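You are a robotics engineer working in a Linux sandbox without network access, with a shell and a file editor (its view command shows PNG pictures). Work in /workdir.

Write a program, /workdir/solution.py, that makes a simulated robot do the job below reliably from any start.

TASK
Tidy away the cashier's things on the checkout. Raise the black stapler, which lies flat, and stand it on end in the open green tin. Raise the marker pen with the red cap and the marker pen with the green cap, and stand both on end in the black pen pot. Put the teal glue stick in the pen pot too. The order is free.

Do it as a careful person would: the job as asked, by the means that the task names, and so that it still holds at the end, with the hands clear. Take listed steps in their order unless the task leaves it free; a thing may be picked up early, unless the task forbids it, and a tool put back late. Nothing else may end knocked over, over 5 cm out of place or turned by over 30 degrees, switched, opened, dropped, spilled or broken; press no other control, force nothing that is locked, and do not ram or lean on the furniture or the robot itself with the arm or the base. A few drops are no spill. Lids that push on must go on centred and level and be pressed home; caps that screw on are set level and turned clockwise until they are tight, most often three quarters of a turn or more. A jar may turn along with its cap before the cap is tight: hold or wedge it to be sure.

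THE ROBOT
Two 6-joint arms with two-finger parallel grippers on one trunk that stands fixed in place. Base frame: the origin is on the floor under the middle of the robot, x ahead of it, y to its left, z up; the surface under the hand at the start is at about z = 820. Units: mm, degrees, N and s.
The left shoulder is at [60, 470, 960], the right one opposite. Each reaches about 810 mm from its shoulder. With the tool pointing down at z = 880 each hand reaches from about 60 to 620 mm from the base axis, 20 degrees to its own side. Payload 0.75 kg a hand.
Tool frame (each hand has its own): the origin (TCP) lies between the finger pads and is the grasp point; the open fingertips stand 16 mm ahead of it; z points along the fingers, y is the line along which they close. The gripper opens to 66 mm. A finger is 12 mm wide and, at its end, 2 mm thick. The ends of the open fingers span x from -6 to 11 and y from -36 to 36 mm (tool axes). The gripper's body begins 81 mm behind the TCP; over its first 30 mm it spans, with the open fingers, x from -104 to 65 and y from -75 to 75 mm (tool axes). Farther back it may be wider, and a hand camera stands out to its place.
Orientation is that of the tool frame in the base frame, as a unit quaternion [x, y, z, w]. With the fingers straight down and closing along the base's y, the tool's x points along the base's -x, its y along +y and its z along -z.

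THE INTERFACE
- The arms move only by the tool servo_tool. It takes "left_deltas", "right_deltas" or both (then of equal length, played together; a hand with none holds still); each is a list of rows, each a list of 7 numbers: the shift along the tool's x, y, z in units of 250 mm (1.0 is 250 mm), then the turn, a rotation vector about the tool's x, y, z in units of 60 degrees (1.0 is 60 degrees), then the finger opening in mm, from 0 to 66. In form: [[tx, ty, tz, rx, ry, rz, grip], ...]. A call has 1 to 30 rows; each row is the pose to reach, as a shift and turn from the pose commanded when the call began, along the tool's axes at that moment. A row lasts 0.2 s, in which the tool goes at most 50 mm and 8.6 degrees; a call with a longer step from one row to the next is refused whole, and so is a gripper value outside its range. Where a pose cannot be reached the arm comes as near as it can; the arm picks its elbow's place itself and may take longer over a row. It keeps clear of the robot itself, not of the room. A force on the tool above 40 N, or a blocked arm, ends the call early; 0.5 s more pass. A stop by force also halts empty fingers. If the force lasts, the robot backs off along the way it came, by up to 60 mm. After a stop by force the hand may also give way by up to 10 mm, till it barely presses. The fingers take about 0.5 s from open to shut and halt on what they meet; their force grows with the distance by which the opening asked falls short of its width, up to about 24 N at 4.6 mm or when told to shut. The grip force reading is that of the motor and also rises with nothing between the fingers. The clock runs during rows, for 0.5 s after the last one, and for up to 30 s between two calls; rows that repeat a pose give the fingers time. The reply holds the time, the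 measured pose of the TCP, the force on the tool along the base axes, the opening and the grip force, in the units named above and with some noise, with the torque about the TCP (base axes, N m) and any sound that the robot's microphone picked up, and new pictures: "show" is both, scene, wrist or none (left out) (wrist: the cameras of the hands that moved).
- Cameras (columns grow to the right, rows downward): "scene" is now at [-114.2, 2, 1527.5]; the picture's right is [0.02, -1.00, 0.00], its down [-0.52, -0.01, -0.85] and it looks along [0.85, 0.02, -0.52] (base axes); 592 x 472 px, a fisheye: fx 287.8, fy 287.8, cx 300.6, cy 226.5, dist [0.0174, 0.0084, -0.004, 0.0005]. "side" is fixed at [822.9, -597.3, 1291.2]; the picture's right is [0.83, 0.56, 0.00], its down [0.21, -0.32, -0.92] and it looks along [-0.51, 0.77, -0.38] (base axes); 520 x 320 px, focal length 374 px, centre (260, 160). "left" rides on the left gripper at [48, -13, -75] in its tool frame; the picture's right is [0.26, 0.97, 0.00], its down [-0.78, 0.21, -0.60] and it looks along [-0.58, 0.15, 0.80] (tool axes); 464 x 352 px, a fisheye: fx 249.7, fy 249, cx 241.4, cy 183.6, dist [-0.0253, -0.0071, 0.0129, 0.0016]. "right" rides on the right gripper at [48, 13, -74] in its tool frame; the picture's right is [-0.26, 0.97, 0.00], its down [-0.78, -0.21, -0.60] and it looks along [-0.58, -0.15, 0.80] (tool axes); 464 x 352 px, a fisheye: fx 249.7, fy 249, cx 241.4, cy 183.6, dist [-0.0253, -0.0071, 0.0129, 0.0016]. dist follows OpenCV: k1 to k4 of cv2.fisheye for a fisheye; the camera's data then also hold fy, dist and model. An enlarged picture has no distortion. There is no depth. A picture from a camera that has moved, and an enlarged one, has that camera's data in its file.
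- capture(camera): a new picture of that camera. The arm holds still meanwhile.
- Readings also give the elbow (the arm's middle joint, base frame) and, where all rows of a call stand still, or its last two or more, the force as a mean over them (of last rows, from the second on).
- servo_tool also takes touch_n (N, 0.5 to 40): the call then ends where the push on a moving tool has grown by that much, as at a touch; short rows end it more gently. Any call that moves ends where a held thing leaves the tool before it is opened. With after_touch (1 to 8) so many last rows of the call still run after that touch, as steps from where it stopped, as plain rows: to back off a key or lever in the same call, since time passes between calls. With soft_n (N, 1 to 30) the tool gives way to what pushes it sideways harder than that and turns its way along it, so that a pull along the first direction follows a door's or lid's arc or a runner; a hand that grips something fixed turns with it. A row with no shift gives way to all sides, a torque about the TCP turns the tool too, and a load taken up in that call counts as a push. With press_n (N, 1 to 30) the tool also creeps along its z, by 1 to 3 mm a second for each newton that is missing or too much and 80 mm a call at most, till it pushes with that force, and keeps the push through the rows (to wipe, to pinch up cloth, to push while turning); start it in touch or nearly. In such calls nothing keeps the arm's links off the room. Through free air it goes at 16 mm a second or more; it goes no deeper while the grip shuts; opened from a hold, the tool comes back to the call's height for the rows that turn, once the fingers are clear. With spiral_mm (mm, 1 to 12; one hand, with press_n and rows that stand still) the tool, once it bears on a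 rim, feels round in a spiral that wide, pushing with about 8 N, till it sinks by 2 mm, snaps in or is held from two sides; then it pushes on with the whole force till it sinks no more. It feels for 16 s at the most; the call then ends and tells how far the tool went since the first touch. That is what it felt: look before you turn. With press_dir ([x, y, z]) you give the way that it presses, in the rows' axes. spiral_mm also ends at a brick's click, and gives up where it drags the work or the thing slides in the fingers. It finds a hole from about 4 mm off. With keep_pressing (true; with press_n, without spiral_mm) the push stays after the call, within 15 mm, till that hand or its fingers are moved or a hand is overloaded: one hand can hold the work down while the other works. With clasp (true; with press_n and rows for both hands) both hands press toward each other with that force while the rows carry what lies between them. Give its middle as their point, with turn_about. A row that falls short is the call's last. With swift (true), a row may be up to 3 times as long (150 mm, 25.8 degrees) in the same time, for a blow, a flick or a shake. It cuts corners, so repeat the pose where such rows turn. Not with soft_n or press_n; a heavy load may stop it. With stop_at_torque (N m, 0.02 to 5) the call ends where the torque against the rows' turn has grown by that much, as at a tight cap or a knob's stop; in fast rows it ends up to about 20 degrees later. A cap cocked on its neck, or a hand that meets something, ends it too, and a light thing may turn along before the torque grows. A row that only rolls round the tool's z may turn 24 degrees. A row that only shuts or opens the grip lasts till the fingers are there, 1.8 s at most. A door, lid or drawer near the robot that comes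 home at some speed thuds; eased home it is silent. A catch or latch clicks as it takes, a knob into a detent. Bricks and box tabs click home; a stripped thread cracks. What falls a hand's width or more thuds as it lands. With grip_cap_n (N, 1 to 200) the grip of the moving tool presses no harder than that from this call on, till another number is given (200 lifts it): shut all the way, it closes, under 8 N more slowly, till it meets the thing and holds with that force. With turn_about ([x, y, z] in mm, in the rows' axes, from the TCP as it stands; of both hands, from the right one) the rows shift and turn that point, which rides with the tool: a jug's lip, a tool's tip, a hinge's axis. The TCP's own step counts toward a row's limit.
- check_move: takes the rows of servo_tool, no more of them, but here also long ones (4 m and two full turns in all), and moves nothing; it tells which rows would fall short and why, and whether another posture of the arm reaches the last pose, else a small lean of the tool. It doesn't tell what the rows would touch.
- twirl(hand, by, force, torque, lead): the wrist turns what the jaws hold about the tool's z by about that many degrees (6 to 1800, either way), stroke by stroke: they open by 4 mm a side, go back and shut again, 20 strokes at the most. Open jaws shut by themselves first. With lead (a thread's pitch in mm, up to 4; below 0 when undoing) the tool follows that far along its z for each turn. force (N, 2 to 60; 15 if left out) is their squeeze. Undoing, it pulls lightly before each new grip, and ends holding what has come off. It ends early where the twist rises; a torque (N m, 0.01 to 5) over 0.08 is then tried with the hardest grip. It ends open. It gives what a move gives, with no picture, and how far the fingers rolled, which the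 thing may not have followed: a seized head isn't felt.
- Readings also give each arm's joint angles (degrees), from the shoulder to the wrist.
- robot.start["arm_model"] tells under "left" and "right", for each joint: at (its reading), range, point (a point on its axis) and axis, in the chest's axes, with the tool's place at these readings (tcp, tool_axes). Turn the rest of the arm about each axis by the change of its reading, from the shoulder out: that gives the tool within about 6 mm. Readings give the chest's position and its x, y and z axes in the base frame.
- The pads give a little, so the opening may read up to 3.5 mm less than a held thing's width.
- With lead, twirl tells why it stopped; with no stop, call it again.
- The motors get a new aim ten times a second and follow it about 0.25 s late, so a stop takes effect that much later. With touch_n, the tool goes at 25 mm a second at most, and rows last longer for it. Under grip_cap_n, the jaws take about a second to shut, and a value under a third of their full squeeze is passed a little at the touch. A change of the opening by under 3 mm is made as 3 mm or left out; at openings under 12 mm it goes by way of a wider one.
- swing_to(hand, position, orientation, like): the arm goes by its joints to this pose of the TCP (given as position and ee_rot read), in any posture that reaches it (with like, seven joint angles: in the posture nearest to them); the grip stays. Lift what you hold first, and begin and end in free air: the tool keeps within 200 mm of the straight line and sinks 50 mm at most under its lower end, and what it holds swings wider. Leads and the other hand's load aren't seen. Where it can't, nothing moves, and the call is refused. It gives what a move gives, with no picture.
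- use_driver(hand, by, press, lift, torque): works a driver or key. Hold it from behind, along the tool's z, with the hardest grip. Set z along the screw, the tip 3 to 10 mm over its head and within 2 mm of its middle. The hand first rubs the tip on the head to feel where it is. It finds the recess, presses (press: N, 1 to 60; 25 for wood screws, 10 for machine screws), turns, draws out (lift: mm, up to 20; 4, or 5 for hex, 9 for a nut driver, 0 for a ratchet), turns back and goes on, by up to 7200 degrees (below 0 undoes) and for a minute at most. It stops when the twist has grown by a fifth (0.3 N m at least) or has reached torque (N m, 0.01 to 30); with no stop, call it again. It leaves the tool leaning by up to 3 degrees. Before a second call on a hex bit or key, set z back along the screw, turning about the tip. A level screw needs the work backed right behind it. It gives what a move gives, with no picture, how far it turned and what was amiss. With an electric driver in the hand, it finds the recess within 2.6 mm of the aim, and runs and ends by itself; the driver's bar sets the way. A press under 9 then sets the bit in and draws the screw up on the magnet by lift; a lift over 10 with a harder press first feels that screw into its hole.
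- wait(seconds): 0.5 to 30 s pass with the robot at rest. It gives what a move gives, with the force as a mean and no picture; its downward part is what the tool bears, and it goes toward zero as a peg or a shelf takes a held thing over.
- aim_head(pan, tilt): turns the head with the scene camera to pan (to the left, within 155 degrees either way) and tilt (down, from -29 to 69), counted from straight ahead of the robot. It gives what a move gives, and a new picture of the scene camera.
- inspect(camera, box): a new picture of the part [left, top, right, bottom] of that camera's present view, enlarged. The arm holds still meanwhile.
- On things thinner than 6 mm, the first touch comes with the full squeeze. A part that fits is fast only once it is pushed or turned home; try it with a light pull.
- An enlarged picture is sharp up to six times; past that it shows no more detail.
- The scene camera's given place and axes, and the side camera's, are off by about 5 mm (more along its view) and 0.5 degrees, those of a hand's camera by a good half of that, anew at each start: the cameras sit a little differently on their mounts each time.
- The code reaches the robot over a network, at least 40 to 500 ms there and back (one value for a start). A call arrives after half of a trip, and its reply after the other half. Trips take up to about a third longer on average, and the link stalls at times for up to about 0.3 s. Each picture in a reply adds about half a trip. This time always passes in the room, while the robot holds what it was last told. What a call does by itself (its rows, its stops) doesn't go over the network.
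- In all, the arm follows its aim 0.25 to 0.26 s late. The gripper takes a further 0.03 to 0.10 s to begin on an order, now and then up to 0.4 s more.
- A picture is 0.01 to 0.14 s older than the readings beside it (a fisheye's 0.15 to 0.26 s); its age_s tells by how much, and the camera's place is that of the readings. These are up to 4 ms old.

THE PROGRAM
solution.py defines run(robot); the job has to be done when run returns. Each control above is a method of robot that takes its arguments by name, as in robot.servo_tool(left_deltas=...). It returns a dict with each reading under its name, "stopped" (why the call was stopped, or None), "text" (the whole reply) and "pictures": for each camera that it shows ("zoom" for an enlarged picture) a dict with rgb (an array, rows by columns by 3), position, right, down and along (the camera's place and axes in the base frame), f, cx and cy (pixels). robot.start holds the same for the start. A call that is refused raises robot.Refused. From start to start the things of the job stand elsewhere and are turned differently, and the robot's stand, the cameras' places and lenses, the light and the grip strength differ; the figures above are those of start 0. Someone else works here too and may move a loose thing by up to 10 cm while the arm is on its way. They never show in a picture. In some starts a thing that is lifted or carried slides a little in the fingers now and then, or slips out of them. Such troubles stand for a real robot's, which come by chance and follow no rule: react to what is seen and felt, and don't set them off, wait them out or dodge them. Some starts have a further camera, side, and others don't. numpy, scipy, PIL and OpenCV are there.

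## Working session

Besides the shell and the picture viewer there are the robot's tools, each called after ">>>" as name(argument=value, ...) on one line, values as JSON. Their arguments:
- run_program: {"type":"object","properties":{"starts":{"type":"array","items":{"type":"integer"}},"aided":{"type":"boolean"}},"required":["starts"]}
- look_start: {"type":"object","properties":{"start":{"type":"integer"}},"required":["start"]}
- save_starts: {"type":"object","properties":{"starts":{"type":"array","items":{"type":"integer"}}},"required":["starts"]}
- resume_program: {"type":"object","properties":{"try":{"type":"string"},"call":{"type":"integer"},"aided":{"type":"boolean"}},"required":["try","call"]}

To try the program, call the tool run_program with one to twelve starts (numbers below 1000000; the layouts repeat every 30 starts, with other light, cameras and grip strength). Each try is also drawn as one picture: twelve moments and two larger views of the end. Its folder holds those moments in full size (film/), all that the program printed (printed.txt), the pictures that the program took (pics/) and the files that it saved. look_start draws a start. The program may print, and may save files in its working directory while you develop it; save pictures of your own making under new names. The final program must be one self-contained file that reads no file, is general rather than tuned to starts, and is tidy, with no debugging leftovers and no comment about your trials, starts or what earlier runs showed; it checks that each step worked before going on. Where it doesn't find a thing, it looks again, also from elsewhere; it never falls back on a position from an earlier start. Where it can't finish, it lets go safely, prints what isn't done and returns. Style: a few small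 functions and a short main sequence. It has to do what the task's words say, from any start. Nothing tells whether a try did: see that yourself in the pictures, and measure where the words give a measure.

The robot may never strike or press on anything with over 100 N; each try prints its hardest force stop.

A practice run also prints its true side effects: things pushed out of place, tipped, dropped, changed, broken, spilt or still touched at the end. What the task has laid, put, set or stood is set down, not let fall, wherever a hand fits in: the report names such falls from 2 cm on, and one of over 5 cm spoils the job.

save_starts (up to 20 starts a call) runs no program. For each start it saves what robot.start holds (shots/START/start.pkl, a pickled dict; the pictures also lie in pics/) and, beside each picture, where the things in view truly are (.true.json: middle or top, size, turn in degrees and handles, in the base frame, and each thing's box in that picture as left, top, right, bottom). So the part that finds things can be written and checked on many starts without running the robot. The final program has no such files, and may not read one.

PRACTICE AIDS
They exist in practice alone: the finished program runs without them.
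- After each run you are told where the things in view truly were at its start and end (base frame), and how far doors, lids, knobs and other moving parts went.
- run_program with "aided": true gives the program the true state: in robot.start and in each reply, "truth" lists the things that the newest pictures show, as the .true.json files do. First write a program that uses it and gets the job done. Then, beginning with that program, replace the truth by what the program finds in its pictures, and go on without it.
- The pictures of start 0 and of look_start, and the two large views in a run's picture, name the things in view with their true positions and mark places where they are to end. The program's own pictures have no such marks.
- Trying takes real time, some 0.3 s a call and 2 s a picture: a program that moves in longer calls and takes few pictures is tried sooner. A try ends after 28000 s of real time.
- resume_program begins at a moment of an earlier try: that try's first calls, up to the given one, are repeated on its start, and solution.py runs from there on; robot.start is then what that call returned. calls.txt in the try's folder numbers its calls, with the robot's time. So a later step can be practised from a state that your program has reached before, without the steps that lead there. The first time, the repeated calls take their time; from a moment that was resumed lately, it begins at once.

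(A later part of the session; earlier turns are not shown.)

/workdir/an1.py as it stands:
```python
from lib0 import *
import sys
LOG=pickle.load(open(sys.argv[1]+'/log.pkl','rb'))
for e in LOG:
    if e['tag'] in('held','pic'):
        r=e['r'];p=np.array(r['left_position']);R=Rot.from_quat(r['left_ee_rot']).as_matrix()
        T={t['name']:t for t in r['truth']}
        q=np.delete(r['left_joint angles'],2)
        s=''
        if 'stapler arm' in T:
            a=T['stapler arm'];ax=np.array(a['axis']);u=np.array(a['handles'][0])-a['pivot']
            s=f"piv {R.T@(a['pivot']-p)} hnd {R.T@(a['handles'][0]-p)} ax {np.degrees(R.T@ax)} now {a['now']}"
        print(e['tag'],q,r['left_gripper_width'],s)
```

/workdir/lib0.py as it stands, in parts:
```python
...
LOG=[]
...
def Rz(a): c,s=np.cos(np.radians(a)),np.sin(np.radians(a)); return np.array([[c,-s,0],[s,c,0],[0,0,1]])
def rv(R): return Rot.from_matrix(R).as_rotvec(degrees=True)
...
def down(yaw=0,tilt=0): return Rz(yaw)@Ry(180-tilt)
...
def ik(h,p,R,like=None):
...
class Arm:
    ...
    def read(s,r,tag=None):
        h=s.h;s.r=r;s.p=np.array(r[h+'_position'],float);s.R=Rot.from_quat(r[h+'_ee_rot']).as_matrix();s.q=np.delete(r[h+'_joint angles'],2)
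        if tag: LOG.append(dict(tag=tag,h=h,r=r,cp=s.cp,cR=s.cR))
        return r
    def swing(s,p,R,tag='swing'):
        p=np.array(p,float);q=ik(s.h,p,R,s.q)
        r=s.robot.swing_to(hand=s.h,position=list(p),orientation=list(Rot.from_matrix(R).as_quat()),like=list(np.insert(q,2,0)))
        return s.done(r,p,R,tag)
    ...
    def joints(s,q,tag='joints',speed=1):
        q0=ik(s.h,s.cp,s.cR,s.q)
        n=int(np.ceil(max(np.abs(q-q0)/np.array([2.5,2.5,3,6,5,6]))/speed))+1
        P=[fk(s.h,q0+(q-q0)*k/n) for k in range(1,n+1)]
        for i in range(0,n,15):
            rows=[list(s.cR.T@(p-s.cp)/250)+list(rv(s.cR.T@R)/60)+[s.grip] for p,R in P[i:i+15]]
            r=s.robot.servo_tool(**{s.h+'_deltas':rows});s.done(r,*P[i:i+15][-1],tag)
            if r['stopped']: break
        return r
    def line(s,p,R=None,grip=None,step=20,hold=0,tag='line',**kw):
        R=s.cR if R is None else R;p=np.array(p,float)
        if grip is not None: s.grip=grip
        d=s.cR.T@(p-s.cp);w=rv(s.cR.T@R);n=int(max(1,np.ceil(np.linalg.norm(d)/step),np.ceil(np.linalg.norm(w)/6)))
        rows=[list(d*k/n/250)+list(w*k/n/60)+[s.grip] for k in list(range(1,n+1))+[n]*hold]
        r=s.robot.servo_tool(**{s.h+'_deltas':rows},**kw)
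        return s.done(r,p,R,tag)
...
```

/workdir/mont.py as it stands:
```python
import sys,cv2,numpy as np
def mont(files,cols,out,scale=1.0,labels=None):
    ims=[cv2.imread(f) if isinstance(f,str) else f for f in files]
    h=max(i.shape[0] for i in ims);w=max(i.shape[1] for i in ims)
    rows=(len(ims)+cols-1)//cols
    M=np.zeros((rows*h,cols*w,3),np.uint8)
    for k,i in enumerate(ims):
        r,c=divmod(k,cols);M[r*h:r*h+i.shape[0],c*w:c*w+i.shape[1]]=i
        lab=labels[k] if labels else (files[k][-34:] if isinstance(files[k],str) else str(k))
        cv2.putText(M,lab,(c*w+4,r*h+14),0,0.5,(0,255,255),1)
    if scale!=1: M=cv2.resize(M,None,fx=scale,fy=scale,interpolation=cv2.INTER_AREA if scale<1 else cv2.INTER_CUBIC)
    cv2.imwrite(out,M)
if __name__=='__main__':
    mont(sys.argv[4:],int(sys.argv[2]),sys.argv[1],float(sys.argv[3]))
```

>>> run_program(starts=[0,4,11], aided=true)

```text
start 0: the program crashed; ended at 60 s after 36 calls; force stops 0; side effects: stapler arm is still touched; picture: runs/008_start0/film.png
truly, at the start (base frame, mm): stapler middle [484.0, 264.0, 836.0], turned 57.0 degrees; marker pen middle [370.0, 255.0, 829.0], turned -82.0 degrees; pot of pens top [436.0, -7.0, 824.0], turned 14.0 degrees; marker pen middle [591.0, -138.0, 829.0], turned -95.0 degrees; glue stick middle [432.0, -165.0, 868.0], turned -113.0 degrees; pen pot middle [436.0, -7.0, 869.0], turned 14.0 degrees; stapler arm middle [485.0, 265.0, 861.0], turned to -0.0 degrees (shut 0.0, open 9.0); coffee tin middle [590.0, 9.0, 875.0], turned -69.0 degrees
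truly, at the end (base frame, mm): stapler middle [371.0, 176.0, 1051.0], turned 29.0 degrees; grounds tin top [590.0, 9.0, 824.0], turned -69.0 degrees; marker pen middle [370.0, 255.0, 829.0], turned -82.0 degrees; pot of pens top [436.0, -7.0, 824.0], turned 14.0 degrees; marker pen middle [591.0, -138.0, 829.0], turned -95.0 degrees; glue stick middle [432.0, -165.0, 868.0], turned -113.0 degrees; stapler arm middle [353.0, 173.0, 1069.0], turned to -0.0 degrees (shut 0.0, open 9.0); pen pot middle [436.0, -7.0, 869.0], turned 14.0 degrees; coffee tin middle [590.0, 9.0, 875.0], turned -69.0 degrees; produce bag roll middle [710.0, 255.0, 856.0], turned 39.0 degrees; food tin middle [592.0, -549.0, 875.0], turned -69.0 degrees; shoe polish jar middle [593.0, 467.0, 857.0], turned 1.0 degrees; tea box middle [609.0, -418.0, 860.0], turned -77.0 degrees
truly, parts that move: stapler arm turns from 0 (shut) to 9 (open) degrees: -0 at the start, -0 to -0 on the way, -0 at the end
Traceback (most recent call last):
  File "solution.py", line 98, in run
    try: main(robot)
         ~~~~^^^^^^^
  File "solution.py", line 95, in main
    L.joints(q)
    ~~~~~~~~^^^
  File "solution.py", line 54, in joints
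    r=s.robot.servo_tool(**{s.h+'_deltas':rows});s.done(r,*P[i:i+15][-1],tag)
Refused: row 5 steps farther than a row can; nothing moved

start 4: the program crashed; ended at 62 s after 37 calls; force stops 0; side effects: stapler arm is still touched; picture: runs/008_start4/film.png
truly, at the start (base frame, mm): stapler middle [405.0, 280.0, 836.0], turned 112.0 degrees; grounds tin top [631.0, 86.0, 824.0], turned -58.0 degrees; marker pen middle [302.0, 301.0, 829.0], turned -73.0 degrees; pot of pens top [395.0, 83.0, 824.0], turned -79.0 degrees; marker pen middle [497.0, -49.0, 829.0], turned 6.0 degrees; glue stick middle [454.0, -144.0, 868.0], turned 97.0 degrees; pen pot middle [395.0, 83.0, 869.0], turned -79.0 degrees; stapler arm middle [404.0, 281.0, 861.0], turned to -0.0 degrees (shut 0.0, open 9.0); food tin middle [580.0, -453.0, 875.0], turned -68.0 degrees; coffee tin middle [631.0, 86.0, 875.0], turned -58.0 degrees; food tin middle [604.0, -552.0, 875.0], turned -87.0 degrees; tea box middle [594.0, -322.0, 860.0], turned -75.0 degrees
truly, at the end (base frame, mm): stapler middle [358.0, 166.0, 1046.0], turned -152.0 degrees; grounds tin top [631.0, 86.0, 824.0], turned -58.0 degrees; marker pen middle [302.0, 301.0, 829.0], turned -73.0 degrees; pot of pens top [395.0, 83.0, 824.0], turned -79.0 degrees; marker pen middle [497.0, -49.0, 829.0], turned 6.0 degrees; glue stick middle [454.0, -144.0, 868.0], turned 97.0 degrees; stapler arm middle [340.0, 160.0, 1063.0], turned to -0.0 degrees (shut 0.0, open 9.0); pen pot middle [395.0, 83.0, 869.0], turned -79.0 degrees; coffee tin middle [631.0, 86.0, 875.0], turned -58.0 degrees; food tin middle [580.0, -453.0, 875.0], turned -68.0 degrees; produce bag roll middle [681.0, 353.0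, 856.0], turned 41.0 degrees; food tin middle [604.0, -552.0, 875.0], turned -87.0 degrees; tea box middle [594.0, -322.0, 860.0], turned -75.0 degrees
truly, parts that move: stapler arm turns from 0 (shut) to 9 (open) degrees: -0 at the start, -0 to -0 on the way, -0 at the end; checkout first door turns from 0 (shut) to 100 (open) degrees: 0 at the start, 0 to 0 on the way, 0 at the end
Traceback (most recent call last):
  File "solution.py", line 98, in run
    try: main(robot)
         ~~~~^^^^^^^
  File "solution.py", line 95, in main
    L.joints(q)
    ~~~~~~~~^^^
  File "solution.py", line 54, in joints
    r=s.robot.servo_tool(**{s.h+'_deltas':rows});s.done(r,*P[i:i+15][-1],tag)
Refused: row 5 steps farther than a row can; nothing moved

start 11: the program crashed; ended at 75 s after 37 calls; force stops 0; side effects: stapler arm is still touched; picture: runs/008_start11/film.png
truly, at the start (base frame, mm): stapler middle [433.0, 173.0, 836.0], turned 153.0 degrees; marker pen middle [503.0, 319.0, 829.0], turned -81.0 degrees; pot of pens top [284.0, -114.0, 824.0], turned 102.0 degrees; marker pen middle [505.0, -170.0, 829.0], turned 22.0 degrees; glue stick middle [511.0, -247.0, 868.0], turned 0.0 degrees; pen pot middle [284.0, -114.0, 869.0], turned 102.0 degrees; stapler arm middle [432.0, 173.0, 861.0], turned to -0.0 degrees (shut 0.0, open 9.0); coffee tin middle [480.0, 8.0, 875.0], turned 120.0 degrees; pepper sauce bottle middle [590.0, -334.0, 902.0], turned -93.0 degrees
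truly, at the end (base frame, mm): stapler middle [361.0, 166.0, 1046.0], turned -144.0 degrees; grounds tin top [480.0, 8.0, 824.0], turned 120.0 degrees; marker pen middle [503.0, 319.0, 829.0], turned -81.0 degrees; pot of pens top [284.0, -114.0, 824.0], turned 102.0 degrees; marker pen middle [505.0, -170.0, 829.0], turned 22.0 degrees; glue stick middle [511.0, -247.0, 868.0], turned 0.0 degrees; stapler arm middle [343.0, 160.0, 1062.0], turned to -0.0 degrees (shut 0.0, open 9.0); coffee tin middle [480.0, 8.0, 875.0], turned 120.0 degrees; pen pot middle [284.0, -114.0, 869.0], turned 102.0 degrees; food tin middle [526.0, -581.0, 875.0], turned -73.0 degrees; tea box middle [553.0, -452.0, 860.0], turned -81.0 degrees; produce bag roll middle [707.0, 211.0, 856.0], turned 35.0 degrees; shoe polish jar middle [607.0, 431.0, 857.0], turned -3.0 degrees; pepper sauce bottle middle [590.0, -334.0, 902.0], turned -93.0 degrees; food tin middle [540.0, -682.0, 875.0], turned -93.0 degrees
truly, parts that move: stapler arm turns from 0 (shut) to 9 (open) degrees: -0 at the start, -0 to -0 on the way, -0 at the end; checkout first door turns from 0 (shut) to 100 (open) degrees: 0 at the start, 0 to 0 on the way, 0 at the end
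Traceback (most recent call last):
  File "solution.py", line 98, in run
    try: main(robot)
         ~~~~^^^^^^^
  File "solution.py", line 95, in main
    L.joints(q)
    ~~~~~~~~^^^
  File "solution.py", line 54, in joints
    r=s.robot.servo_tool(**{s.h+'_deltas':rows});s.done(r,*P[i:i+15][-1],tag)
Refused: row 5 steps farther than a row can; nothing moved
```

```bash
cd /workdir; for s in 0 4 11; do python3 an1.py runs/008_start$s; echo; done
```

```text
pic [26.  29.9 86.1  0.  63.9 83. ] 66.0 piv [-59.1  -0.2  14.8] hnd [ 39.9  -0.2 -17.4] ax [ -0.3 -57.2   0.1] now -0.0
pic [26.  30.  86.2  0.3 63.7 83. ] 31.6 piv [-59.4   0.6  13.1] hnd [ 39.5   2.4 -18.6] ax [  0.8 -57.   -1.6] now -0.0
held [ 25.9  24.7  53.3   0.2 102.7  82.7] 31.6 piv [-60.6   0.9  13.7] hnd [ 39.1   2.  -17.9] ax [  0.  -57.5  -1.9] now -0.0
held [ 36.1  24.5  71.2  42.3  60.7 108.7] 31.2 piv [-62.4  -1.2  11.6] hnd [ 37.    1.5 -19.3] ax [  0.4 -57.4  -2.5] now -0.0
held [ 63.5  -4.7 100.  -31.1  80.3  86. ] 31.2 piv [-65.2   4.9  17.2] hnd [ 34.    8.  -16.1] ax [  1.3 -57.1  -2.3] now -0.0
held [  24.6    0.9   91.5  -11.1   49.2 -140.8] 31.2 piv [-57.2  -8.4  16.5] hnd [ 42.7  -2.2 -13.8] ax [  1.3 -56.9  -6.9] now -0.0
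held [ 43.6   2.2  98.3 -20.   29.6  -1.2] 29.6 piv [-54.4   1.9  12.8] hnd [ 42.5   6.5 -22.7] ax [  1.2 -57.   -5.2] now -0.0
held [  49.5    6.6   80.8  -10.5   76.4 -171.2] 29.6 piv [-64.9 -11.2   4.9] hnd [ 34.9  -6.1 -22.3] ax [  1.1 -57.1  -5.9] now -0.0
held [ 65.8   2.8  99.  -47.1  73.3 102.6] 29.6 piv [-71.7   3.3   9.8] hnd [ 28.5   6.4 -19.8] ax [  1.1 -57.4  -3.4] now -0.0

pic [ 28.9  17.3 107.4   0.   55.2 -39.3] 66.0 piv [59.4 -0.4 14.5] hnd [-40.1   0.6 -17.3] ax [-0.2 57.3  0.1] now -0.0
pic [ 28.8  17.5 107.4  -0.1  55.4 -39.3] 31.7 piv [57.7  1.  13.2] hnd [-41.   -0.2 -19.1] ax [-0.9 57.1 -0.7] now -0.0
held [ 28.6   9.1  79.   -0.1  94.9 -39.4] 31.6 piv [56.9  0.2 13.6] hnd [-42.2  -0.4 -20.6] ax [-0.3 57.4 -0.6] now -0.0
held [ 36.1  22.3  71.7  42.2  60.9 108.7] 30.8 piv [57.1  1.9 13.9] hnd [-40.5  -0.5 -21.5] ax [-0.9 57.6 -0.9] now -0.0
held [ 63.5  -4.3  99.7 -31.4  80.4  85.8] 30.2 piv [59.3  0.8  8.2] hnd [-39.3  -3.7 -26.5] ax [-1.4 56.8 -3.9] now -0.0
held [  24.7    0.9   91.5  -11.3   49.3 -140.9] 29.8 piv [60.2  4.9  5.3] hnd [-38.9  -0.7 -26.3] ax [-1.3 57.  -4. ] now -0.0
held [ 43.6   2.1  98.6 -20.2  29.4  -1.4] 29.8 piv [58.3  0.   6.5] hnd [-39.9  -4.8 -27.1] ax [-1.5 57.  -4.4] now -0.0
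held [  49.5    6.5   80.4  -10.6   77.  -171.2] 29.8 piv [61.1  4.5  6.4] hnd [-38.6   0.2 -25.4] ax [-1.3 56.9 -3.3] now -0.0
held [ 65.9   2.8  99.1 -47.4  73.3 102.8] 29.8 piv [61.2  0.4  5.7] hnd [-37.3  -4.3 -28.8] ax [-1.5 57.1 -3.7] now -0.0

pic [38.6 31.1 84.1  0.  65.  11.6] 65.9 piv [58.2  1.3 14.4] hnd [-41.    0.3 -18.1] ax [-0.4 57.4  0.1] now -0.0
pic [38.6 31.1 84.1 -0.1 65.  11.6] 32.3 piv [57.8 -2.1 13.3] hnd [-40.5  -3.6 -19.1] ax [ 0.1 57.1 -1.7] now -0.0
held [ 38.6  27.2  48.5  -0.1 105.   11.7] 32.3 piv [58.5 -3.5 13.4] hnd [-40.   -3.8 -19.7] ax [ 0.  57.1 -2.1] now -0.0
held [ 36.4  24.5  71.4  42.4  60.4 108.2] 32.3 piv [60.3  0.2 13.8] hnd [-39.6   0.9 -18.3] ax [ 0.7 57.4 -0.9] now -0.0
held [ 63.4  -4.8  99.8 -31.3  80.5  85.8] 31.4 piv [59.8 -4.1 12.6] hnd [-37.5  -0.1 -24.1] ax [ 3.3 57.  -3.8] now -0.0
held [  24.6    1.3   91.   -10.8   49.3 -141.3] 31.4 piv [56.8  0.8 11.6] hnd [-40.4   3.3 -23.4] ax [ 3.4 57.1 -5.2] now -0.0
held [ 43.7   2.2  98.3 -20.3  29.3  -0.9] 31.4 piv [53.8 -4.9 13.8] hnd [-43.5  -1.6 -23.6] ax [ 4.  56.9 -4.8] now -0.0
held [  49.4    6.6   80.7  -10.5   76.3 -171.4] 31.4 piv [57.6  2.3 12.9] hnd [-39.5   5.9 -22.1] ax [ 3.7 56.8 -4.8] now -0.0
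held [ 65.9   2.7  98.8 -47.3  73.4 102.6] 31.4 piv [61.4 -4.9 11.7] hnd [-35.4  -0.3 -25.3] ax [ 4.1 56.8 -3.8] now -0.0
```

```bash
cd /workdir; python3 - <<'E'
s=open('lib0.py').read()
s=s.replace("np.array([2.5,2.5,3,6,5,6])","np.array([2.,2,2.5,4,3.5,4])")
s+='''
def camR(p): return np.array([p['right'],p['down'],p['along']],float).T
def proj(p,X):
    q=(np.asarray(X,float)-p['position'])@camR(p);fy=p.get('fy',p['f'])
    if p.get('model')=='fisheye':
        r=np.hypot(q[...,0],q[...,1]);th=np.arctan2(r,q[...,2]);k=p['dist']
        s=th*(1+k[0]*th**2+k[1]*th**4+k[2]*th**6+k[3]*th**8)/np.maximum(r,1e-9)
    else: s=1/q[...,2]
    return np.stack([p['cx']+p['f']*s*q[...,0],p['cy']+fy*s*q[...,1]],-1)
def shot(robot,A,cam,tag):
    r=robot.capture(camera=cam);LOG.append(dict(tag=tag,h=A.h,r={**A.r,**r},cp=A.cp,cR=A.cR));return r
def zoom(robot,A,cam,view,X,size,tag):
    u=proj(view,X);w=view['f']*size/np.linalg.norm(X-view['position'])/2
    r=robot.inspect(camera=cam,box=[int(u[0]-w),int(u[1]-w),int(u[0]+w),int(u[1]+w)])
    LOG.append(dict(tag=tag,h=A.h,r={**A.r,**r},cp=A.cp,cR=A.cR));return r
def run(robot):
    try: main(robot)
    finally: pickle.dump(LOG,open('log.pkl','wb'))
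'''
open('lib0.py','w').write(s)
E
cat > exp1.py <<'E'
def main(robot):
    L=Arm(robot,'left');Rr=Arm(robot,'right')
    Rr.swing([260,-470,1130],down())
    view=robot.aim_head(pan=0,tilt=45)['pictures']['scene']
    p=np.array([330,0,1050.])
    d=p-view['position'];d/=np.linalg.norm(d)
    z=np.array([0,-1.,0])
    for g in(66,20):
      for ax in'xy':
        if ax=='y': R=np.array([np.cross(d,z),d,z]).T
        else: R=np.array([d,np.cross(z,d),z]).T
        if ik('left',p,R) is None: R=R@Rz(180)
        L.swing(p,R);L.line(L.cp,grip=g,hold=2)
        zoom(robot,L,'scene',view,L.p-L.R[:,2]*80,300,'grip')
    L.line(L.cp,grip=66)
    st=[t for t in robot.start['truth'] if t['name']=='stapler'][0]
    c=np.array(st['centre'])+[0,0,15]
    for yw,tl,dist in((st['yaw']-90,40,170),(st['yaw'],40,190),(st['yaw']-90,-10,170),(st['yaw']-45,25,170),(st['yaw']-135,20,170)):
        R=down(yw,tl);look=R@[-0.5,0.1,0.86];p=c-look*dist-R@[48,-13,-75];p[2]=max(p[2],880)
        if ik('left',p,R) is None: print('no',yw,tl);continue
        L.swing(p+[0,0,120],R);L.line(p+[0,0,5])
        v=shot(robot,L,'left','st')['pictures']['left']
        zoom(robot,L,'left',v,c,190,'stz')
        L.line(p+[0,0,140])
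E
cat lib0.py exp1.py > solution.py
```

```text
(no output)
```

>>> run_program(starts=[0], aided=true)

```text
start 0: the program ran to its end; ended at 53 s after 40 calls; force stops 0; side effects: none; picture: runs/009_start0/film.png
truly, at the start (base frame, mm): stapler middle [484.0, 264.0, 836.0], turned 57.0 degrees; marker pen middle [370.0, 255.0, 829.0], turned -82.0 degrees; pot of pens top [436.0, -7.0, 824.0], turned 14.0 degrees; marker pen middle [591.0, -138.0, 829.0], turned -95.0 degrees; glue stick middle [432.0, -165.0, 868.0], turned -113.0 degrees; pen pot middle [436.0, -7.0, 869.0], turned 14.0 degrees; stapler arm middle [485.0, 265.0, 861.0], turned to -0.0 degrees (shut 0.0, open 9.0); coffee tin middle [590.0, 9.0, 875.0], turned -69.0 degrees
truly, at the end (base frame, mm): stapler middle [474.0, 336.0, 836.0], turned 75.0 degrees; grounds tin top [590.0, 9.0, 824.0], turned -69.0 degrees; marker pen middle [370.0, 255.0, 829.0], turned -82.0 degrees; pot of pens top [436.0, -7.0, 824.0], turned 14.0 degrees; marker pen middle [591.0, -138.0, 829.0], turned -95.0 degrees; glue stick middle [432.0, -165.0, 868.0], turned -113.0 degrees; stapler arm middle [475.0, 338.0, 861.0], turned to -0.0 degrees (shut 0.0, open 9.0); shoe polish jar middle [593.0, 467.0, 857.0], turned 1.0 degrees; produce bag roll middle [710.0, 255.0, 856.0], turned 39.0 degrees; snowman figure middle [628.0, 585.0, 987.0], turned 1.0 degrees; pen pot middle [436.0, -7.0, 869.0], turned 14.0 degrees; coffee tin middle [590.0, 9.0, 875.0], turned -69.0 degrees; food tin middle [592.0, -549.0, 875.0], turned -69.0 degrees; snack bag middle [788.0, 533.0, 844.0], turned 101.0 degrees; tea box middle [609.0, -418.0, 860.0], turned -77.0 degrees
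truly, parts that move: stapler arm turns from 0 (shut) to 9 (open) degrees: -0 at the start, -0 to -0 on the way, -0 at the end
```

```bash
cd /workdir; cat > an2.py <<'E'
from lib0 import *
import cv2
from mont import mont
LOG=pickle.load(open('runs/009_start0/log.pkl','rb'))
ims=[]
for e in LOG:
    if e['tag']=='grip':
        r=e['r'];p=np.array(r['left_position']);R=Rot.from_quat(r['left_ee_rot']).as_matrix();v=r['pictures']['zoom']
        d=(p-v['position']);d/=np.linalg.norm(d);ax=0 if abs(d@R[:,1])>.7 else 1
        im=cv2.cvtColor(v['rgb'],cv2.COLOR_RGB2BGR);im=(255*(im/255.)**.6).astype(np.uint8)
        for a in range(-120,121,20):
            for z in range(-220,41,20):
                u=proj(v,p+R[:,ax]*a+R[:,2]*z);cv2.circle(im,tuple(np.round(u).astype(int)),3 if a==0 and z==0 else 1,(0,0,255) if a>0 else (0,255,0) if a==0 else (255,128,0),-1)
        ims.append(im)
    if e['tag']=='stz':
        print([ (t['centre'],t['yaw']) for t in e['r']['truth'] if t['name']=='stapler'],e['r']['left_position'])
mont(ims[:2]+ims[3:4],3,'view/a.png')
E
python3 an2.py; python3 mont.py view/b.png 5 0.75 $(ls runs/009_start0/pics/*_zoom.png | tail -n +5)
```

```text
[([474.0, 336.0, 836.0], 75.0)] [419.5, 299.6, 888.0]
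[([474.0, 336.0, 836.0], 75.0)] [437.7, 183.7, 890.3]
[([474.0, 336.0, 836.0], 75.0)] [460.1, 273.8, 927.7]
[([474.0, 336.0, 836.0], 75.0)] [423.2, 247.6, 904.5]
[([474.0, 336.0, 836.0], 75.0)] [468.3, 321.6, 909.0]
```

View /workdir/view/a.png

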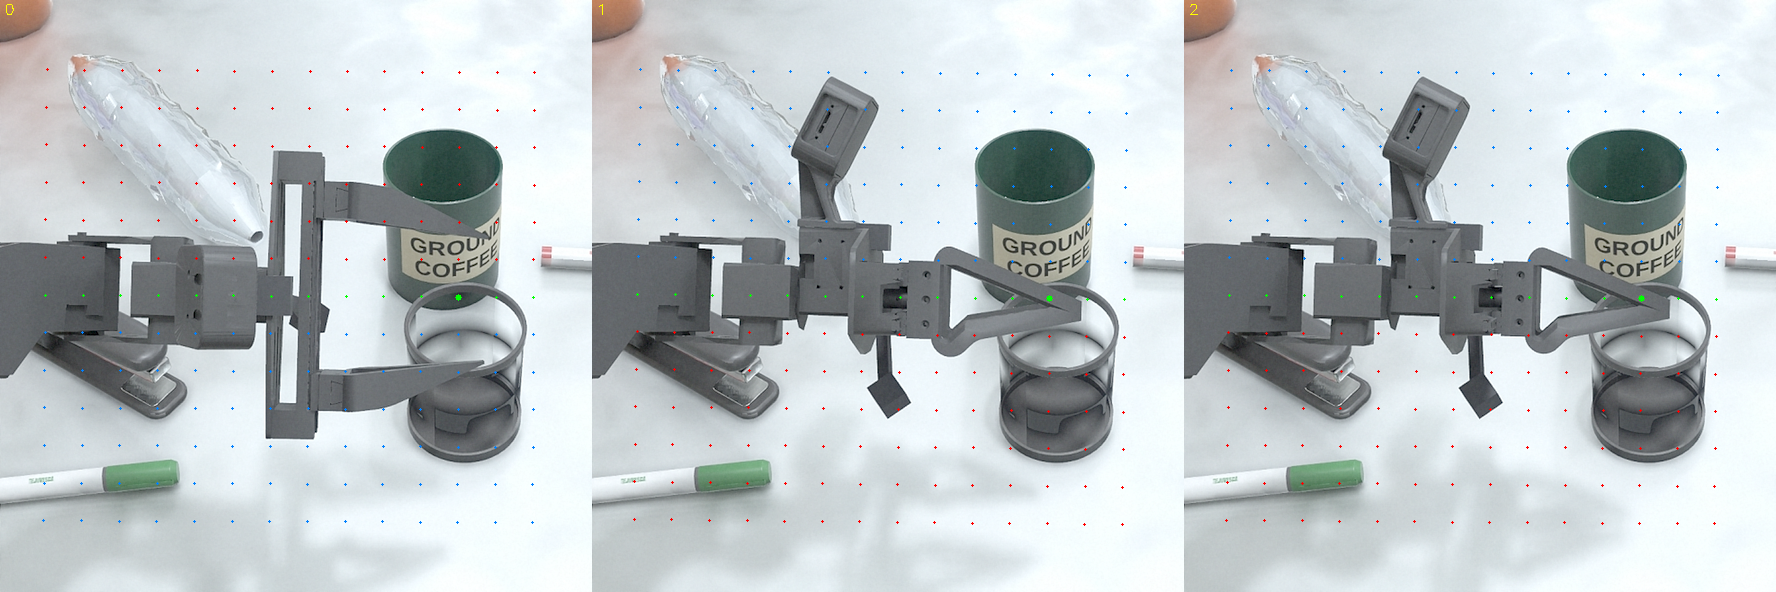

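View /workdir/view/b.png

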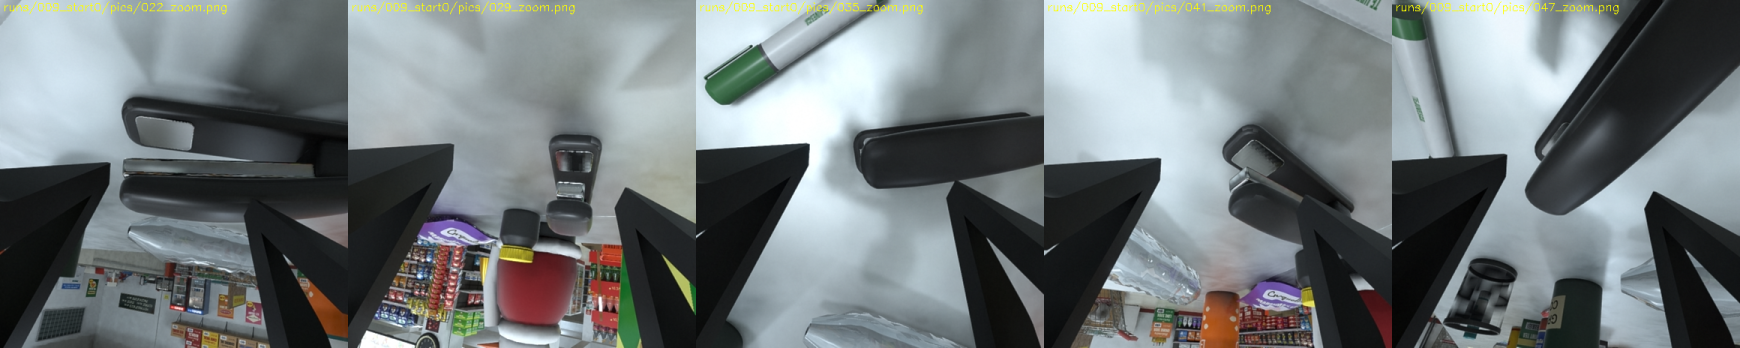

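```bash
cd /workdir; cat >> lib0.py <<'E'
def glide(A,p,R,step=25,tol=1.5,n=12):
    for i in range(n):
        e=p-A.p;d=np.linalg.norm(e)
        if d<tol and np.linalg.norm(rv(R@A.R.T))<.7: break
        e=e*np.array([1,1,min(1,step/max(abs(e[2]),1e-6))])
        r=A.line(A.cp+e*(1 if d>6 else .8),R@A.R.T@A.cR,step=10,tag='glide')
    return i
def intool(A,truth):
    T={t['name']:t for t in truth}
    if 'stapler arm' not in T: return None
    a=T['stapler arm'];ax=np.array(a['axis']);u=np.array(a['handles'][0])-a['pivot']
    ul=A.R.T@u
    return 'piv',A.R.T@(a['pivot']-A.p),'ang %.1f'%np.degrees(np.arctan2(ul[2],ul[0])),np.degrees(A.R.T@ax),A.r[A.h+'_gripper_width'],a['now']
E
cat > exp1.py <<'E'
def main(robot):
    L=Arm(robot,'left');Rr=Arm(robot,'right')
    Rr.swing([260,-470,1130],down())
    view=robot.aim_head(pan=0,tilt=45)['pictures']['scene']
    for e,s,h,t in((-1,40,38,25),(1,42,22,25),(-1,40,16,25),(1,42,22,0)):
        st=[t for t in robot.capture(camera='scene')['truth'] if t['name']=='stapler'][0]
        c=np.array(st['centre']);c[2]=820;a=e*Rz(st['yaw'])[:,0]
        R=down(st['yaw']+(180 if e>0 else 0),t)@Rz(180);p=c+a*s+[0,0,h]
        if ik('left',p,R) is None: R=R@Rz(180)
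        if ik('left',p,R) is None: print('no');continue
        L.swing(p+[0,0,150],R);glide(L,p+[0,0,80],R,step=80)
        st=[t for t in robot.capture(camera='left')['truth'] if t['name']=='stapler'][0]
        if np.linalg.norm(st['centre'][:2]-c[:2])>5: print('moved');continue
        n=glide(L,p,R);print('--- grasp',e,s,h,t,n,L.p-p)
        def rep(tag): print(tag,*(intool(L,shot(robot,L,'left',tag)['truth']) or ['none']),L.r['left_wrist_force'])
        rep('open');L.line(L.cp,grip=0,hold=3);rep('shut')
        L.line(L.cp+[0,0,50],step=10);rep('lift');L.read(robot.wait(seconds=8));rep('wait')
        L.line(L.cp+[0,0,140]);q0=ik('left',L.cp,L.cR,L.q);rep('high')
        P=np.array([380,130,1080.])
        Q=[ik('left',P,Rz(az)@Rot.align_vectors([[0,0,1]],[a])[0].as_matrix()@R,L.q) for az in range(0,360,15)]
        Q=[q for q in Q if q is not None and q[2]>60 and q[4]*q0[4]>0 and abs(q[4])>25]
        q=min(Q,key=lambda q:np.abs(q-q0).sum());L.joints(q);rep('upright');L.read(robot.wait(seconds=8));rep('wait')
        zoom(robot,L,'scene',view,L.p-[0,0,40],260,'held')
        L.joints(q0);rep('back')
        glide(L,p+[0,0,45],R,step=80,tol=3);L.line(L.cp-[0,0,10])
        r=L.line(L.cp-[0,0,50],touch_n=5,step=5);print('touch',L.p-p,r['left_wrist_force']);rep('down')
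        L.line(L.cp,grip=66,hold=2);L.line(L.cp+[0,0,170])
        L.swing([260,470,1130],down())
E
cat lib0.py exp1.py > solution.py
```

```text
(no output)
```

>>> run_program(starts=[15], aided=true)

```text
start 15: the program crashed; ended at 199 s after 117 calls; force stops 10, the hardest at 40 N; side effects: stapler arm is still touched; picture: runs/010_start15/film.png
truly, at the start (base frame, mm): stapler middle [306.0, 205.0, 836.0], turned 108.0 degrees; marker pen middle [395.0, 404.0, 829.0], turned 124.0 degrees; pot of pens top [327.0, -26.0, 824.0], turned -41.0 degrees; marker pen middle [601.0, -76.0, 829.0], turned -176.0 degrees; glue stick middle [507.0, -226.0, 868.0], turned -85.0 degrees; pen pot middle [327.0, -26.0, 869.0], turned -41.0 degrees; stapler arm middle [306.0, 206.0, 861.0], turned to -0.0 degrees (shut 0.0, open 9.0); coffee tin middle [534.0, 41.0, 875.0], turned 121.0 degrees
truly, at the end (base frame, mm): stapler middle [340.0, 126.0, 979.0], turned 109.0 degrees; marker pen middle [395.0, 404.0, 829.0], turned 124.0 degrees; pot of pens top [328.0, -27.0, 824.0], turned -40.0 degrees; marker pen middle [601.0, -76.0, 829.0], turned -176.0 degrees; glue stick middle [507.0, -226.0, 868.0], turned -85.0 degrees; stapler arm middle [338.0, 146.0, 995.0], turned to -0.0 degrees (shut 0.0, open 9.0); pen pot middle [328.0, -27.0, 869.0], turned -40.0 degrees; coffee tin middle [534.0, 41.0, 875.0], turned 121.0 degrees; food tin middle [605.0, -509.0, 875.0], turned -67.0 degrees; produce bag roll middle [696.0, 298.0, 856.0], turned 41.0 degrees
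truly, parts that move: stapler arm turns from 0 (shut) to 9 (open) degrees: -0 at the start, -0 to 4.2 on the way, -0 at the end; checkout first door turns from 0 (shut) to 100 (open) degrees: 0 at the start, 0 to 0 on the way, 0 at the end
ng 106.2 [ -0.5 -57.   -4.2] 35.1 -0.0 [0.9, 0.9, -11.2]
upright piv [  7.5 -10.6 -10.5] ang 68.0 [ -0.4 -57.5  -2.3] 34.0 -0.0 [-4.3, 10.1, -2.4]
wait piv [  7.8 -10.5 -10.5] ang 67.9 [ -0.5 -57.5  -2.3] 34.0 -0.0 [-3.9, 10.3, -2.4]
back piv [11.2 -2.3 -3.5] ang 67.9 [ -0.8 -57.4  -2. ] 34.0 -0.0 [7.4, -6.8, -4.1]
STOP 146.8 stopped in row 2 (left hand): the force on the tool passed its limit at 40 N (the readings are from after the stop); the commanded pose is now the measured one
STOP 151.3 stopped in row 4 (left hand): the force on the tool changed by as much as was asked; the commanded pose now lies on the row's line, as far along as the tool got
touch [ 3.2 -1.7 39.6] [-0.8, -0.9, -5.3]
down piv [ -9.5   2.4 -10.8] ang 28.0 [  3.5 -57.2  -4.1] 29.6 -0.0 [-0.8, -0.9, -5.3]
STOP 170.4 stopped in row 3 (left hand): the force on the tool passed its limit at 40 N (the readings are from after the stop); the commanded pose is now the measured one
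STOP 174.4 stopped in row 3 (left hand): the force on the tool passed its limit at 40 N (the readings are from after the stop); the commanded pose is now the measured one
STOP 177.5 stopped in row 3 (left hand): the force on the tool passed its limit at 40 N (the readings are from after the stop); the commanded pose is now the measured one
STOP 180.7 stopped in row 3 (left hand): the force on the tool passed its limit at 40 N (the readings are from after the stop); the commanded pose is now the measured one
--- grasp -1 40 16 25 11 [ 7.1 -7.  32.9]
open piv [90.4 -4.7 62.3] ang -140.5 [-1.2 57.   0.9] 65.5 -0.0 [6.1, -7.5, 18.4]
shut piv [90.6 -3.8 61.9] ang -140.8 [ 1.8 57.2  2.8] 33.3 -0.0 [9.3, -9.3, 18.9]
lift piv [75.1 -3.9 79.7] ang -126.7 [ 0.1 57.   4.8] 33.3 -0.0 [-4.8, 8.8, -6.9]
wait piv [75.3 -4.2 79.9] ang -127.2 [ 0.1 57.   4.8] 33.3 -0.0 [-5.5, 9.4, -6.5]
high piv [ 17.5  -9.4 104.5] ang -91.1 [-4.9 56.6  5.9] 32.9 -0.0 [-11.4, 17.3, -12.3]
Traceback (most recent call last):
  File "solution.py", line 83, in run
    try: main(robot)
         ~~~~^^^^^^^
  File "solution.py", line 118, in main
    Q=[q for q in Q if q is not None and q[2]>60 and q[4]*q0[4]>0 and abs(q[4])>25]
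                                                          ~~^^^
TypeError: 'NoneType' object is not subscriptable
```

```bash
cd /workdir; head -24 runs/010_start15/printed.txt | cut -c1-130
```

```text
STOP 20.1 stopped in row 3 (left hand): the force on the tool passed its limit at 40 N (the readings are from after the stop); the
STOP 22.9 stopped in row 3 (left hand): the force on the tool passed its limit at 40 N (the readings are from after the stop); the
STOP 25.6 stopped in row 3 (left hand): the force on the tool passed its limit at 40 N (the readings are from after the stop); the
STOP 28.4 stopped in row 3 (left hand): the force on the tool passed its limit at 40 N (the readings are from after the stop); the
STOP 31.2 stopped in row 3 (left hand): the force on the tool passed its limit at 40 N (the readings are from after the stop); the
--- grasp -1 40 38 25 11 [ 6.8 -3.8 29.4]
open piv [21.4 27.6 57.1] ang -140.1 [-5.  57.2  1.3] 65.5 0.5 [2.0, -4.0, 9.9]
shut piv [22.8 11.1 59.6] ang -139.7 [-7.4 56.7 -0.1] 0.0 -0.0 [4.0, 0.4, 6.5]
lift piv [ 5.4 14.9 87.4] ang -137.6 [-6.9 56.8 -1.4] 0.0 -0.0 [-0.1, 1.5, -8.1]
wait piv [ 5.1 15.1 87.8] ang -137.7 [-6.8 56.8 -1.4] 0.0 -0.0 [-0.4, 1.7, -8.9]
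high piv [-47.3   9.  221.7] ang -138.6 [-6.8 56.8 -1. ] 0.0 -0.0 [-5.1, 7.3, -9.4]
upright piv [223.  -91.9  79.6] ang 143.6 [ 19.7  33.6 -41.9] 0.0 -0.0 [3.4, -2.0, 5.1]
wait piv [222.7 -92.4  77.7] ang 143.4 [ 19.4  33.6 -42.1] 0.0 -0.0 [-8.0, 3.0, 0.6]
back piv [-47.7  10.8 216.4] ang -137.9 [-6.4 56.8 -1.9] 0.0 -0.0 [0.8, 0.8, -8.5]
STOP 80.7 stopped in row 4 (left hand): the force on the tool changed by as much as was asked; the commanded pose now lies on the 
touch [-1.9 -2.4 28.8] [-9.0, 11.3, -3.1]
down piv [16.8 24.8 55.1] ang -136.8 [-6.2 56.8 -3.1] 0.0 -0.0 [-9.0, 11.3, -3.1]
--- grasp 1 42 22 25 5 [0.7 0.6 0.5]
open piv [-14.6   1.5  -8.4] ang 7.0 [  0.1 -57.2   0.1] 65.9 -0.0 [3.1, -0.2, 6.5]
shut piv [-13.3   2.   -8.7] ang 6.9 [ -0.  -57.3  -0.2] 37.4 -0.0 [1.6, 0.8, 6.0]
lift piv [ -6.    1.1 -10.1] ang 22.3 [  0.6 -57.1  -0. ] 37.0 -0.0 [-0.2, 1.7, -11.7]
wait piv [-6.3  1.2 -9.7] ang 21.7 [  0.6 -57.1  -0. ] 37.0 -0.0 [1.2, 1.1, -12.6]
high piv [14.6 -2.1 10. ] ang 106.2 [ -0.5 -57.   -4.2] 35.1 -0.0 [0.9, 0.9, -11.2]
upright piv [  7.5 -10.6 -10.5] ang 68.0 [ -0.4 -57.5  -2.3] 34.0 -0.0 [-4.3, 10.1, -2.4]
```

```bash
cd /workdir; cat > exp1.py <<'E'
def main(robot):
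    L=Arm(robot,'left');Rr=Arm(robot,'right')
    Rr.swing([260,-470,1130],down())
    view=robot.aim_head(pan=0,tilt=45)['pictures']['scene']
    first=True
    for s,h,t in((0,40,0),(20,38,20),(30,36,20),(40,34,20),(30,27,20),(40,27,20),(-20,40,20),(-30,40,20),(-30,30,20),(-10,40,20)):
        e=1 if s>=0 else -1
        for k in range(2):
            st=[t for t in robot.capture(camera='scene')['truth'] if t['name']=='stapler'][0]
            if st['tilt']>3: return
            c=np.array(st['centre']);c[2]=820;a=e*Rz(st['yaw'])[:,0]
            R=down(st['yaw']+(180 if e>0 else 0),t)@Rz(180);p=c+a*abs(s)+[0,0,h]
            if ik('left',p,R) is None: R=R@Rz(180)
            if k==0: L.swing(p+[0,0,150],R)
            glide(L,p+[0,0,70],R,step=80,tol=3)
        n=glide(L,p,R);print('--- grasp',s,h,t,n,L.p-p)
        def rep(tag): print(tag,*(intool(L,shot(robot,L,'left',tag)['truth']) or ['none']),L.r['left_grasp_force'])
        L.line(L.cp,grip=0,hold=3);rep('shut')
        L.line(L.cp+[0,0,45],step=8);L.read(robot.wait(seconds=2));rep('lift')
        if first:
            first=False;L.line(L.cp+[0,0,140]);q0=ik('left',L.cp,L.cR,L.q)
            P=np.array([350,100,1050.]);d=P-view['position'];d/=np.linalg.norm(d)
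            y=np.cross([0,0,1],d);y/=np.linalg.norm(y)
            for RR in(np.array([np.cross(d,-y),d,-y]).T,np.array([np.cross(-d,-y),-d,-y]).T):
                q=ik('left',P,RR,L.q)
                if q is None: continue
                L.joints(q);zoom(robot,L,'scene',view,L.p,200,'held');break
            L.joints(q0);glide(L,p+[0,0,30],R,step=80,tol=3)
        glide(L,p+[0,0,1],R,n=3)
        L.line(L.cp,grip=66,hold=2);L.line(L.cp+[0,0,130])
E
cat lib0.py exp1.py > solution.py; python3 - <<'E'
import pickle,glob
for f in glob.glob('runs/0*/log.pkl'):
    print(f,max([e['r']['left_grasp_force'] for e in pickle.load(open(f,'rb')) if isinstance(e,dict)]+[0]))
E
```

```text
runs/008_start0/log.pkl 24.6
runs/006_start0/log.pkl 0.2
runs/009_start0/log.pkl 0.1
runs/010_start15/log.pkl 25.4
runs/007_start0/log.pkl 23.9
runs/004_start0/log.pkl 0
runs/008_start11/log.pkl 30.8
runs/008_start4/log.pkl 28.4
```

>>> run_program(starts=[3], aided=true)

```text
start 3: the program ran to its end; ended at 331 s after 224 calls; force stops 0; side effects: none; picture: runs/011_start3/film.png
truly, at the start (base frame, mm): stapler middle [465.0, 331.0, 836.0], turned 85.0 degrees; marker pen middle [315.0, 381.0, 829.0], turned -47.0 degrees; pot of pens top [381.0, -36.0, 824.0], turned 96.0 degrees; marker pen middle [525.0, -56.0, 829.0], turned -139.0 degrees; glue stick middle [580.0, -187.0, 868.0], turned -107.0 degrees; pen pot middle [381.0, -36.0, 869.0], turned 96.0 degrees; stapler arm middle [465.0, 332.0, 861.0], turned to -0.0 degrees (shut 0.0, open 9.0); coffee tin middle [567.0, 71.0, 875.0], turned 77.0 degrees; shoe polish jar middle [572.0, 516.0, 857.0], turned 3.0 degrees; produce bag roll middle [697.0, 309.0, 856.0], turned 41.0 degrees
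truly, at the end (base frame, mm): stapler middle [459.0, 328.0, 836.0], turned 87.0 degrees; grounds tin top [567.0, 71.0, 824.0], turned 77.0 degrees; marker pen middle [315.0, 381.0, 829.0], turned -47.0 degrees; pot of pens top [381.0, -36.0, 824.0], turned 96.0 degrees; marker pen middle [525.0, -56.0, 829.0], turned -139.0 degrees; glue stick middle [580.0, -187.0, 868.0], turned -107.0 degrees; stapler arm middle [459.0, 330.0, 861.0], turned to -0.0 degrees (shut 0.0, open 9.0); shoe polish jar middle [572.0, 516.0, 857.0], turned 3.0 degrees; produce bag roll middle [697.0, 309.0, 856.0], turned 41.0 degrees; coffee tin middle [567.0, 71.0, 875.0], turned 77.0 degrees; snowman figure middle [603.0, 636.0, 987.0], turned 3.0 degrees; pen pot middle [381.0, -36.0, 869.0], turned 96.0 degrees; snack bag middle [764.0, 590.0, 844.0], turned 103.0 degrees; food tin middle [609.0, -499.0, 875.0], turned -67.0 degrees
truly, parts that move: stapler arm turns from 0 (shut) to 9 (open) degrees: -0 at the start, -0 to -0 on the way, -0 at the end
--- grasp 0 40 0 3 [0.2 1.2 0.1]
shut piv [-58.1   0.4  14.9] ang -17.7 [ -0.5 -57.5  -1.1] 31.9 -0.0 32.9
lift piv [-58.2   0.6  15.1] ang -17.9 [ -0.2 -57.5  -0.7] 31.9 -0.0 33.4
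--- grasp 20 38 20 3 [ 1.  -0.9  0.1]
shut piv [-41.1  -0.   -0.7] ang 1.8 [ -1.  -57.4   0.7] 32.0 -0.0 33.2
lift piv [-41.6   0.7  -0.8] ang 1.8 [ -1.2 -57.5   0.6] 32.0 -0.0 32.7
--- grasp 30 36 20 7 [ 0.3 -0.2 -0.4]
shut piv [-31.6  -0.3   1. ] ang 2.1 [ -0.1 -57.4   0.6] 32.2 -0.0 32.7
lift piv [-31.9  -0.5   1.8] ang 1.6 [  0.1 -57.4   0.1] 32.2 -0.0 32.9
--- grasp 40 34 20 3 [ 0.6  1.  -0.3]
shut piv [-19.3  -0.5   2.8] ang 1.9 [ -0.  -57.4  -0.1] 31.3 -0.0 32.5
lift piv [-19.2  -0.5   2.6] ang 1.7 [  0.2 -57.4  -0.2] 31.3 -0.0 33.4
--- grasp 30 27 20 4 [-0.3 -0.9 -0.1]
shut piv [-28.5  -0.9  -8.8] ang 2.4 [  0.  -57.3  -0. ] 30.2 -0.0 32.9
lift piv [-28.1  -0.3  -8.7] ang 2.4 [ -0.1 -57.4   0. ] 30.2 -0.0 33.5
--- grasp 40 27 20 3 [-0.1 -0.4 -0.3]
shut piv [-19.1  -1.   -5. ] ang 1.8 [  0.3 -57.3  -0.1] 30.1 -0.0 32.8
lift piv [-18.7  -0.5  -4.9] ang 1.8 [  0.3 -57.4  -0.3] 30.1 -0.0 32.2
--- grasp -20 40 20 11 [-1.   0.8 -1.8]
shut piv [68.8  0.6 41.6] ang -142.2 [-1.5 57.3 -0.3] 32.0 -0.0 32.9
lift piv [67.9  1.2 41.2] ang -142.5 [-1.5 57.3 -0.3] 32.0 -0.0 32.7
--- grasp -30 40 20 3 [-0.1 -0.2  0.7]
shut piv [78.4  0.7 45.4] ang -142.0 [-0.9 57.4 -0.4] 31.7 -0.0 33.6
lift piv [77.6  0.9 45.7] ang -141.7 [-1.1 57.5 -0.1] 31.7 -0.0 33.1
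--- grasp -30 30 20 7 [ 0.2  0.4 -0.8]
shut piv [81.3 -0.8 36. ] ang -142.0 [-0.  57.4 -0.4] 29.3 -0.0 32.9
lift piv [80.5 -0.4 35.8] ang -141.9 [-0.1 57.4 -0.5] 29.3 -0.0 33.4
--- grasp -10 40 20 11 [ 0.5  0.5 -1.3]
shut piv [59.  -0.7 37.6] ang -141.9 [-0.4 57.4 -0.2] 32.0 -0.0 32.4
lift piv [58.1 -0.4 37. ] ang -142.0 [-0.3 57.4 -0.5] 32.0 -0.0 32.7
```

```bash
cd /workdir; cat > an2.py <<'E'
from lib0 import *
import cv2
from mont import mont
LOG=pickle.load(open('runs/011_start3/log.pkl','rb'))
ims=[]
for e in LOG:
    if e['tag']=='held':
        r=e['r'];v=r['pictures']['zoom'];T={t['name']:t for t in r['truth']}
        a=T['stapler arm'];y=-np.array(a['axis']);u=np.array(a['handles'][0])-a['pivot'];u/=np.linalg.norm(u)
        x=Rot.from_rotvec(y*np.radians(-17.8)).apply(-u);
        if abs(np.cross(x,y)@(np.array(a['centre'])-T['stapler']['centre'])-25)>3: x=Rot.from_rotvec(y*np.radians(17.8)).apply(-u)
        z=np.cross(x,y);c=np.array(T['stapler']['centre'])-16*z
        print(x,y,z,z@(np.array(a['centre'])-c))
        G=np.stack(np.meshgrid(np.arange(-90,90,1/6),np.arange(75,-15,-1/6)),-1)
        m=proj(v,c+G[...,:1]*x+G[...,1:]*z).astype(np.float32)
        im=cv2.remap(cv2.cvtColor(v['rgb'],cv2.COLOR_RGB2BGR),m[...,0],m[...,1],cv2.INTER_CUBIC);im=(255*(im/255.)**.6).astype(np.uint8)
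        for i in range(-80,81,10):
            for j in range(-10,71,10): cv2.circle(im,((i+90)*6,(75-j)*6),3 if i==0 and j==0 else 1,(0,0,255),-1)
        ims.append(im)
mont(ims,1,'view/a.png')
E
python3 an2.py
```

```text
[0.7 0.1 0.7] [ 0.7  0.2 -0.7] [-0.2  1.   0. ] 40.09151472602001
```

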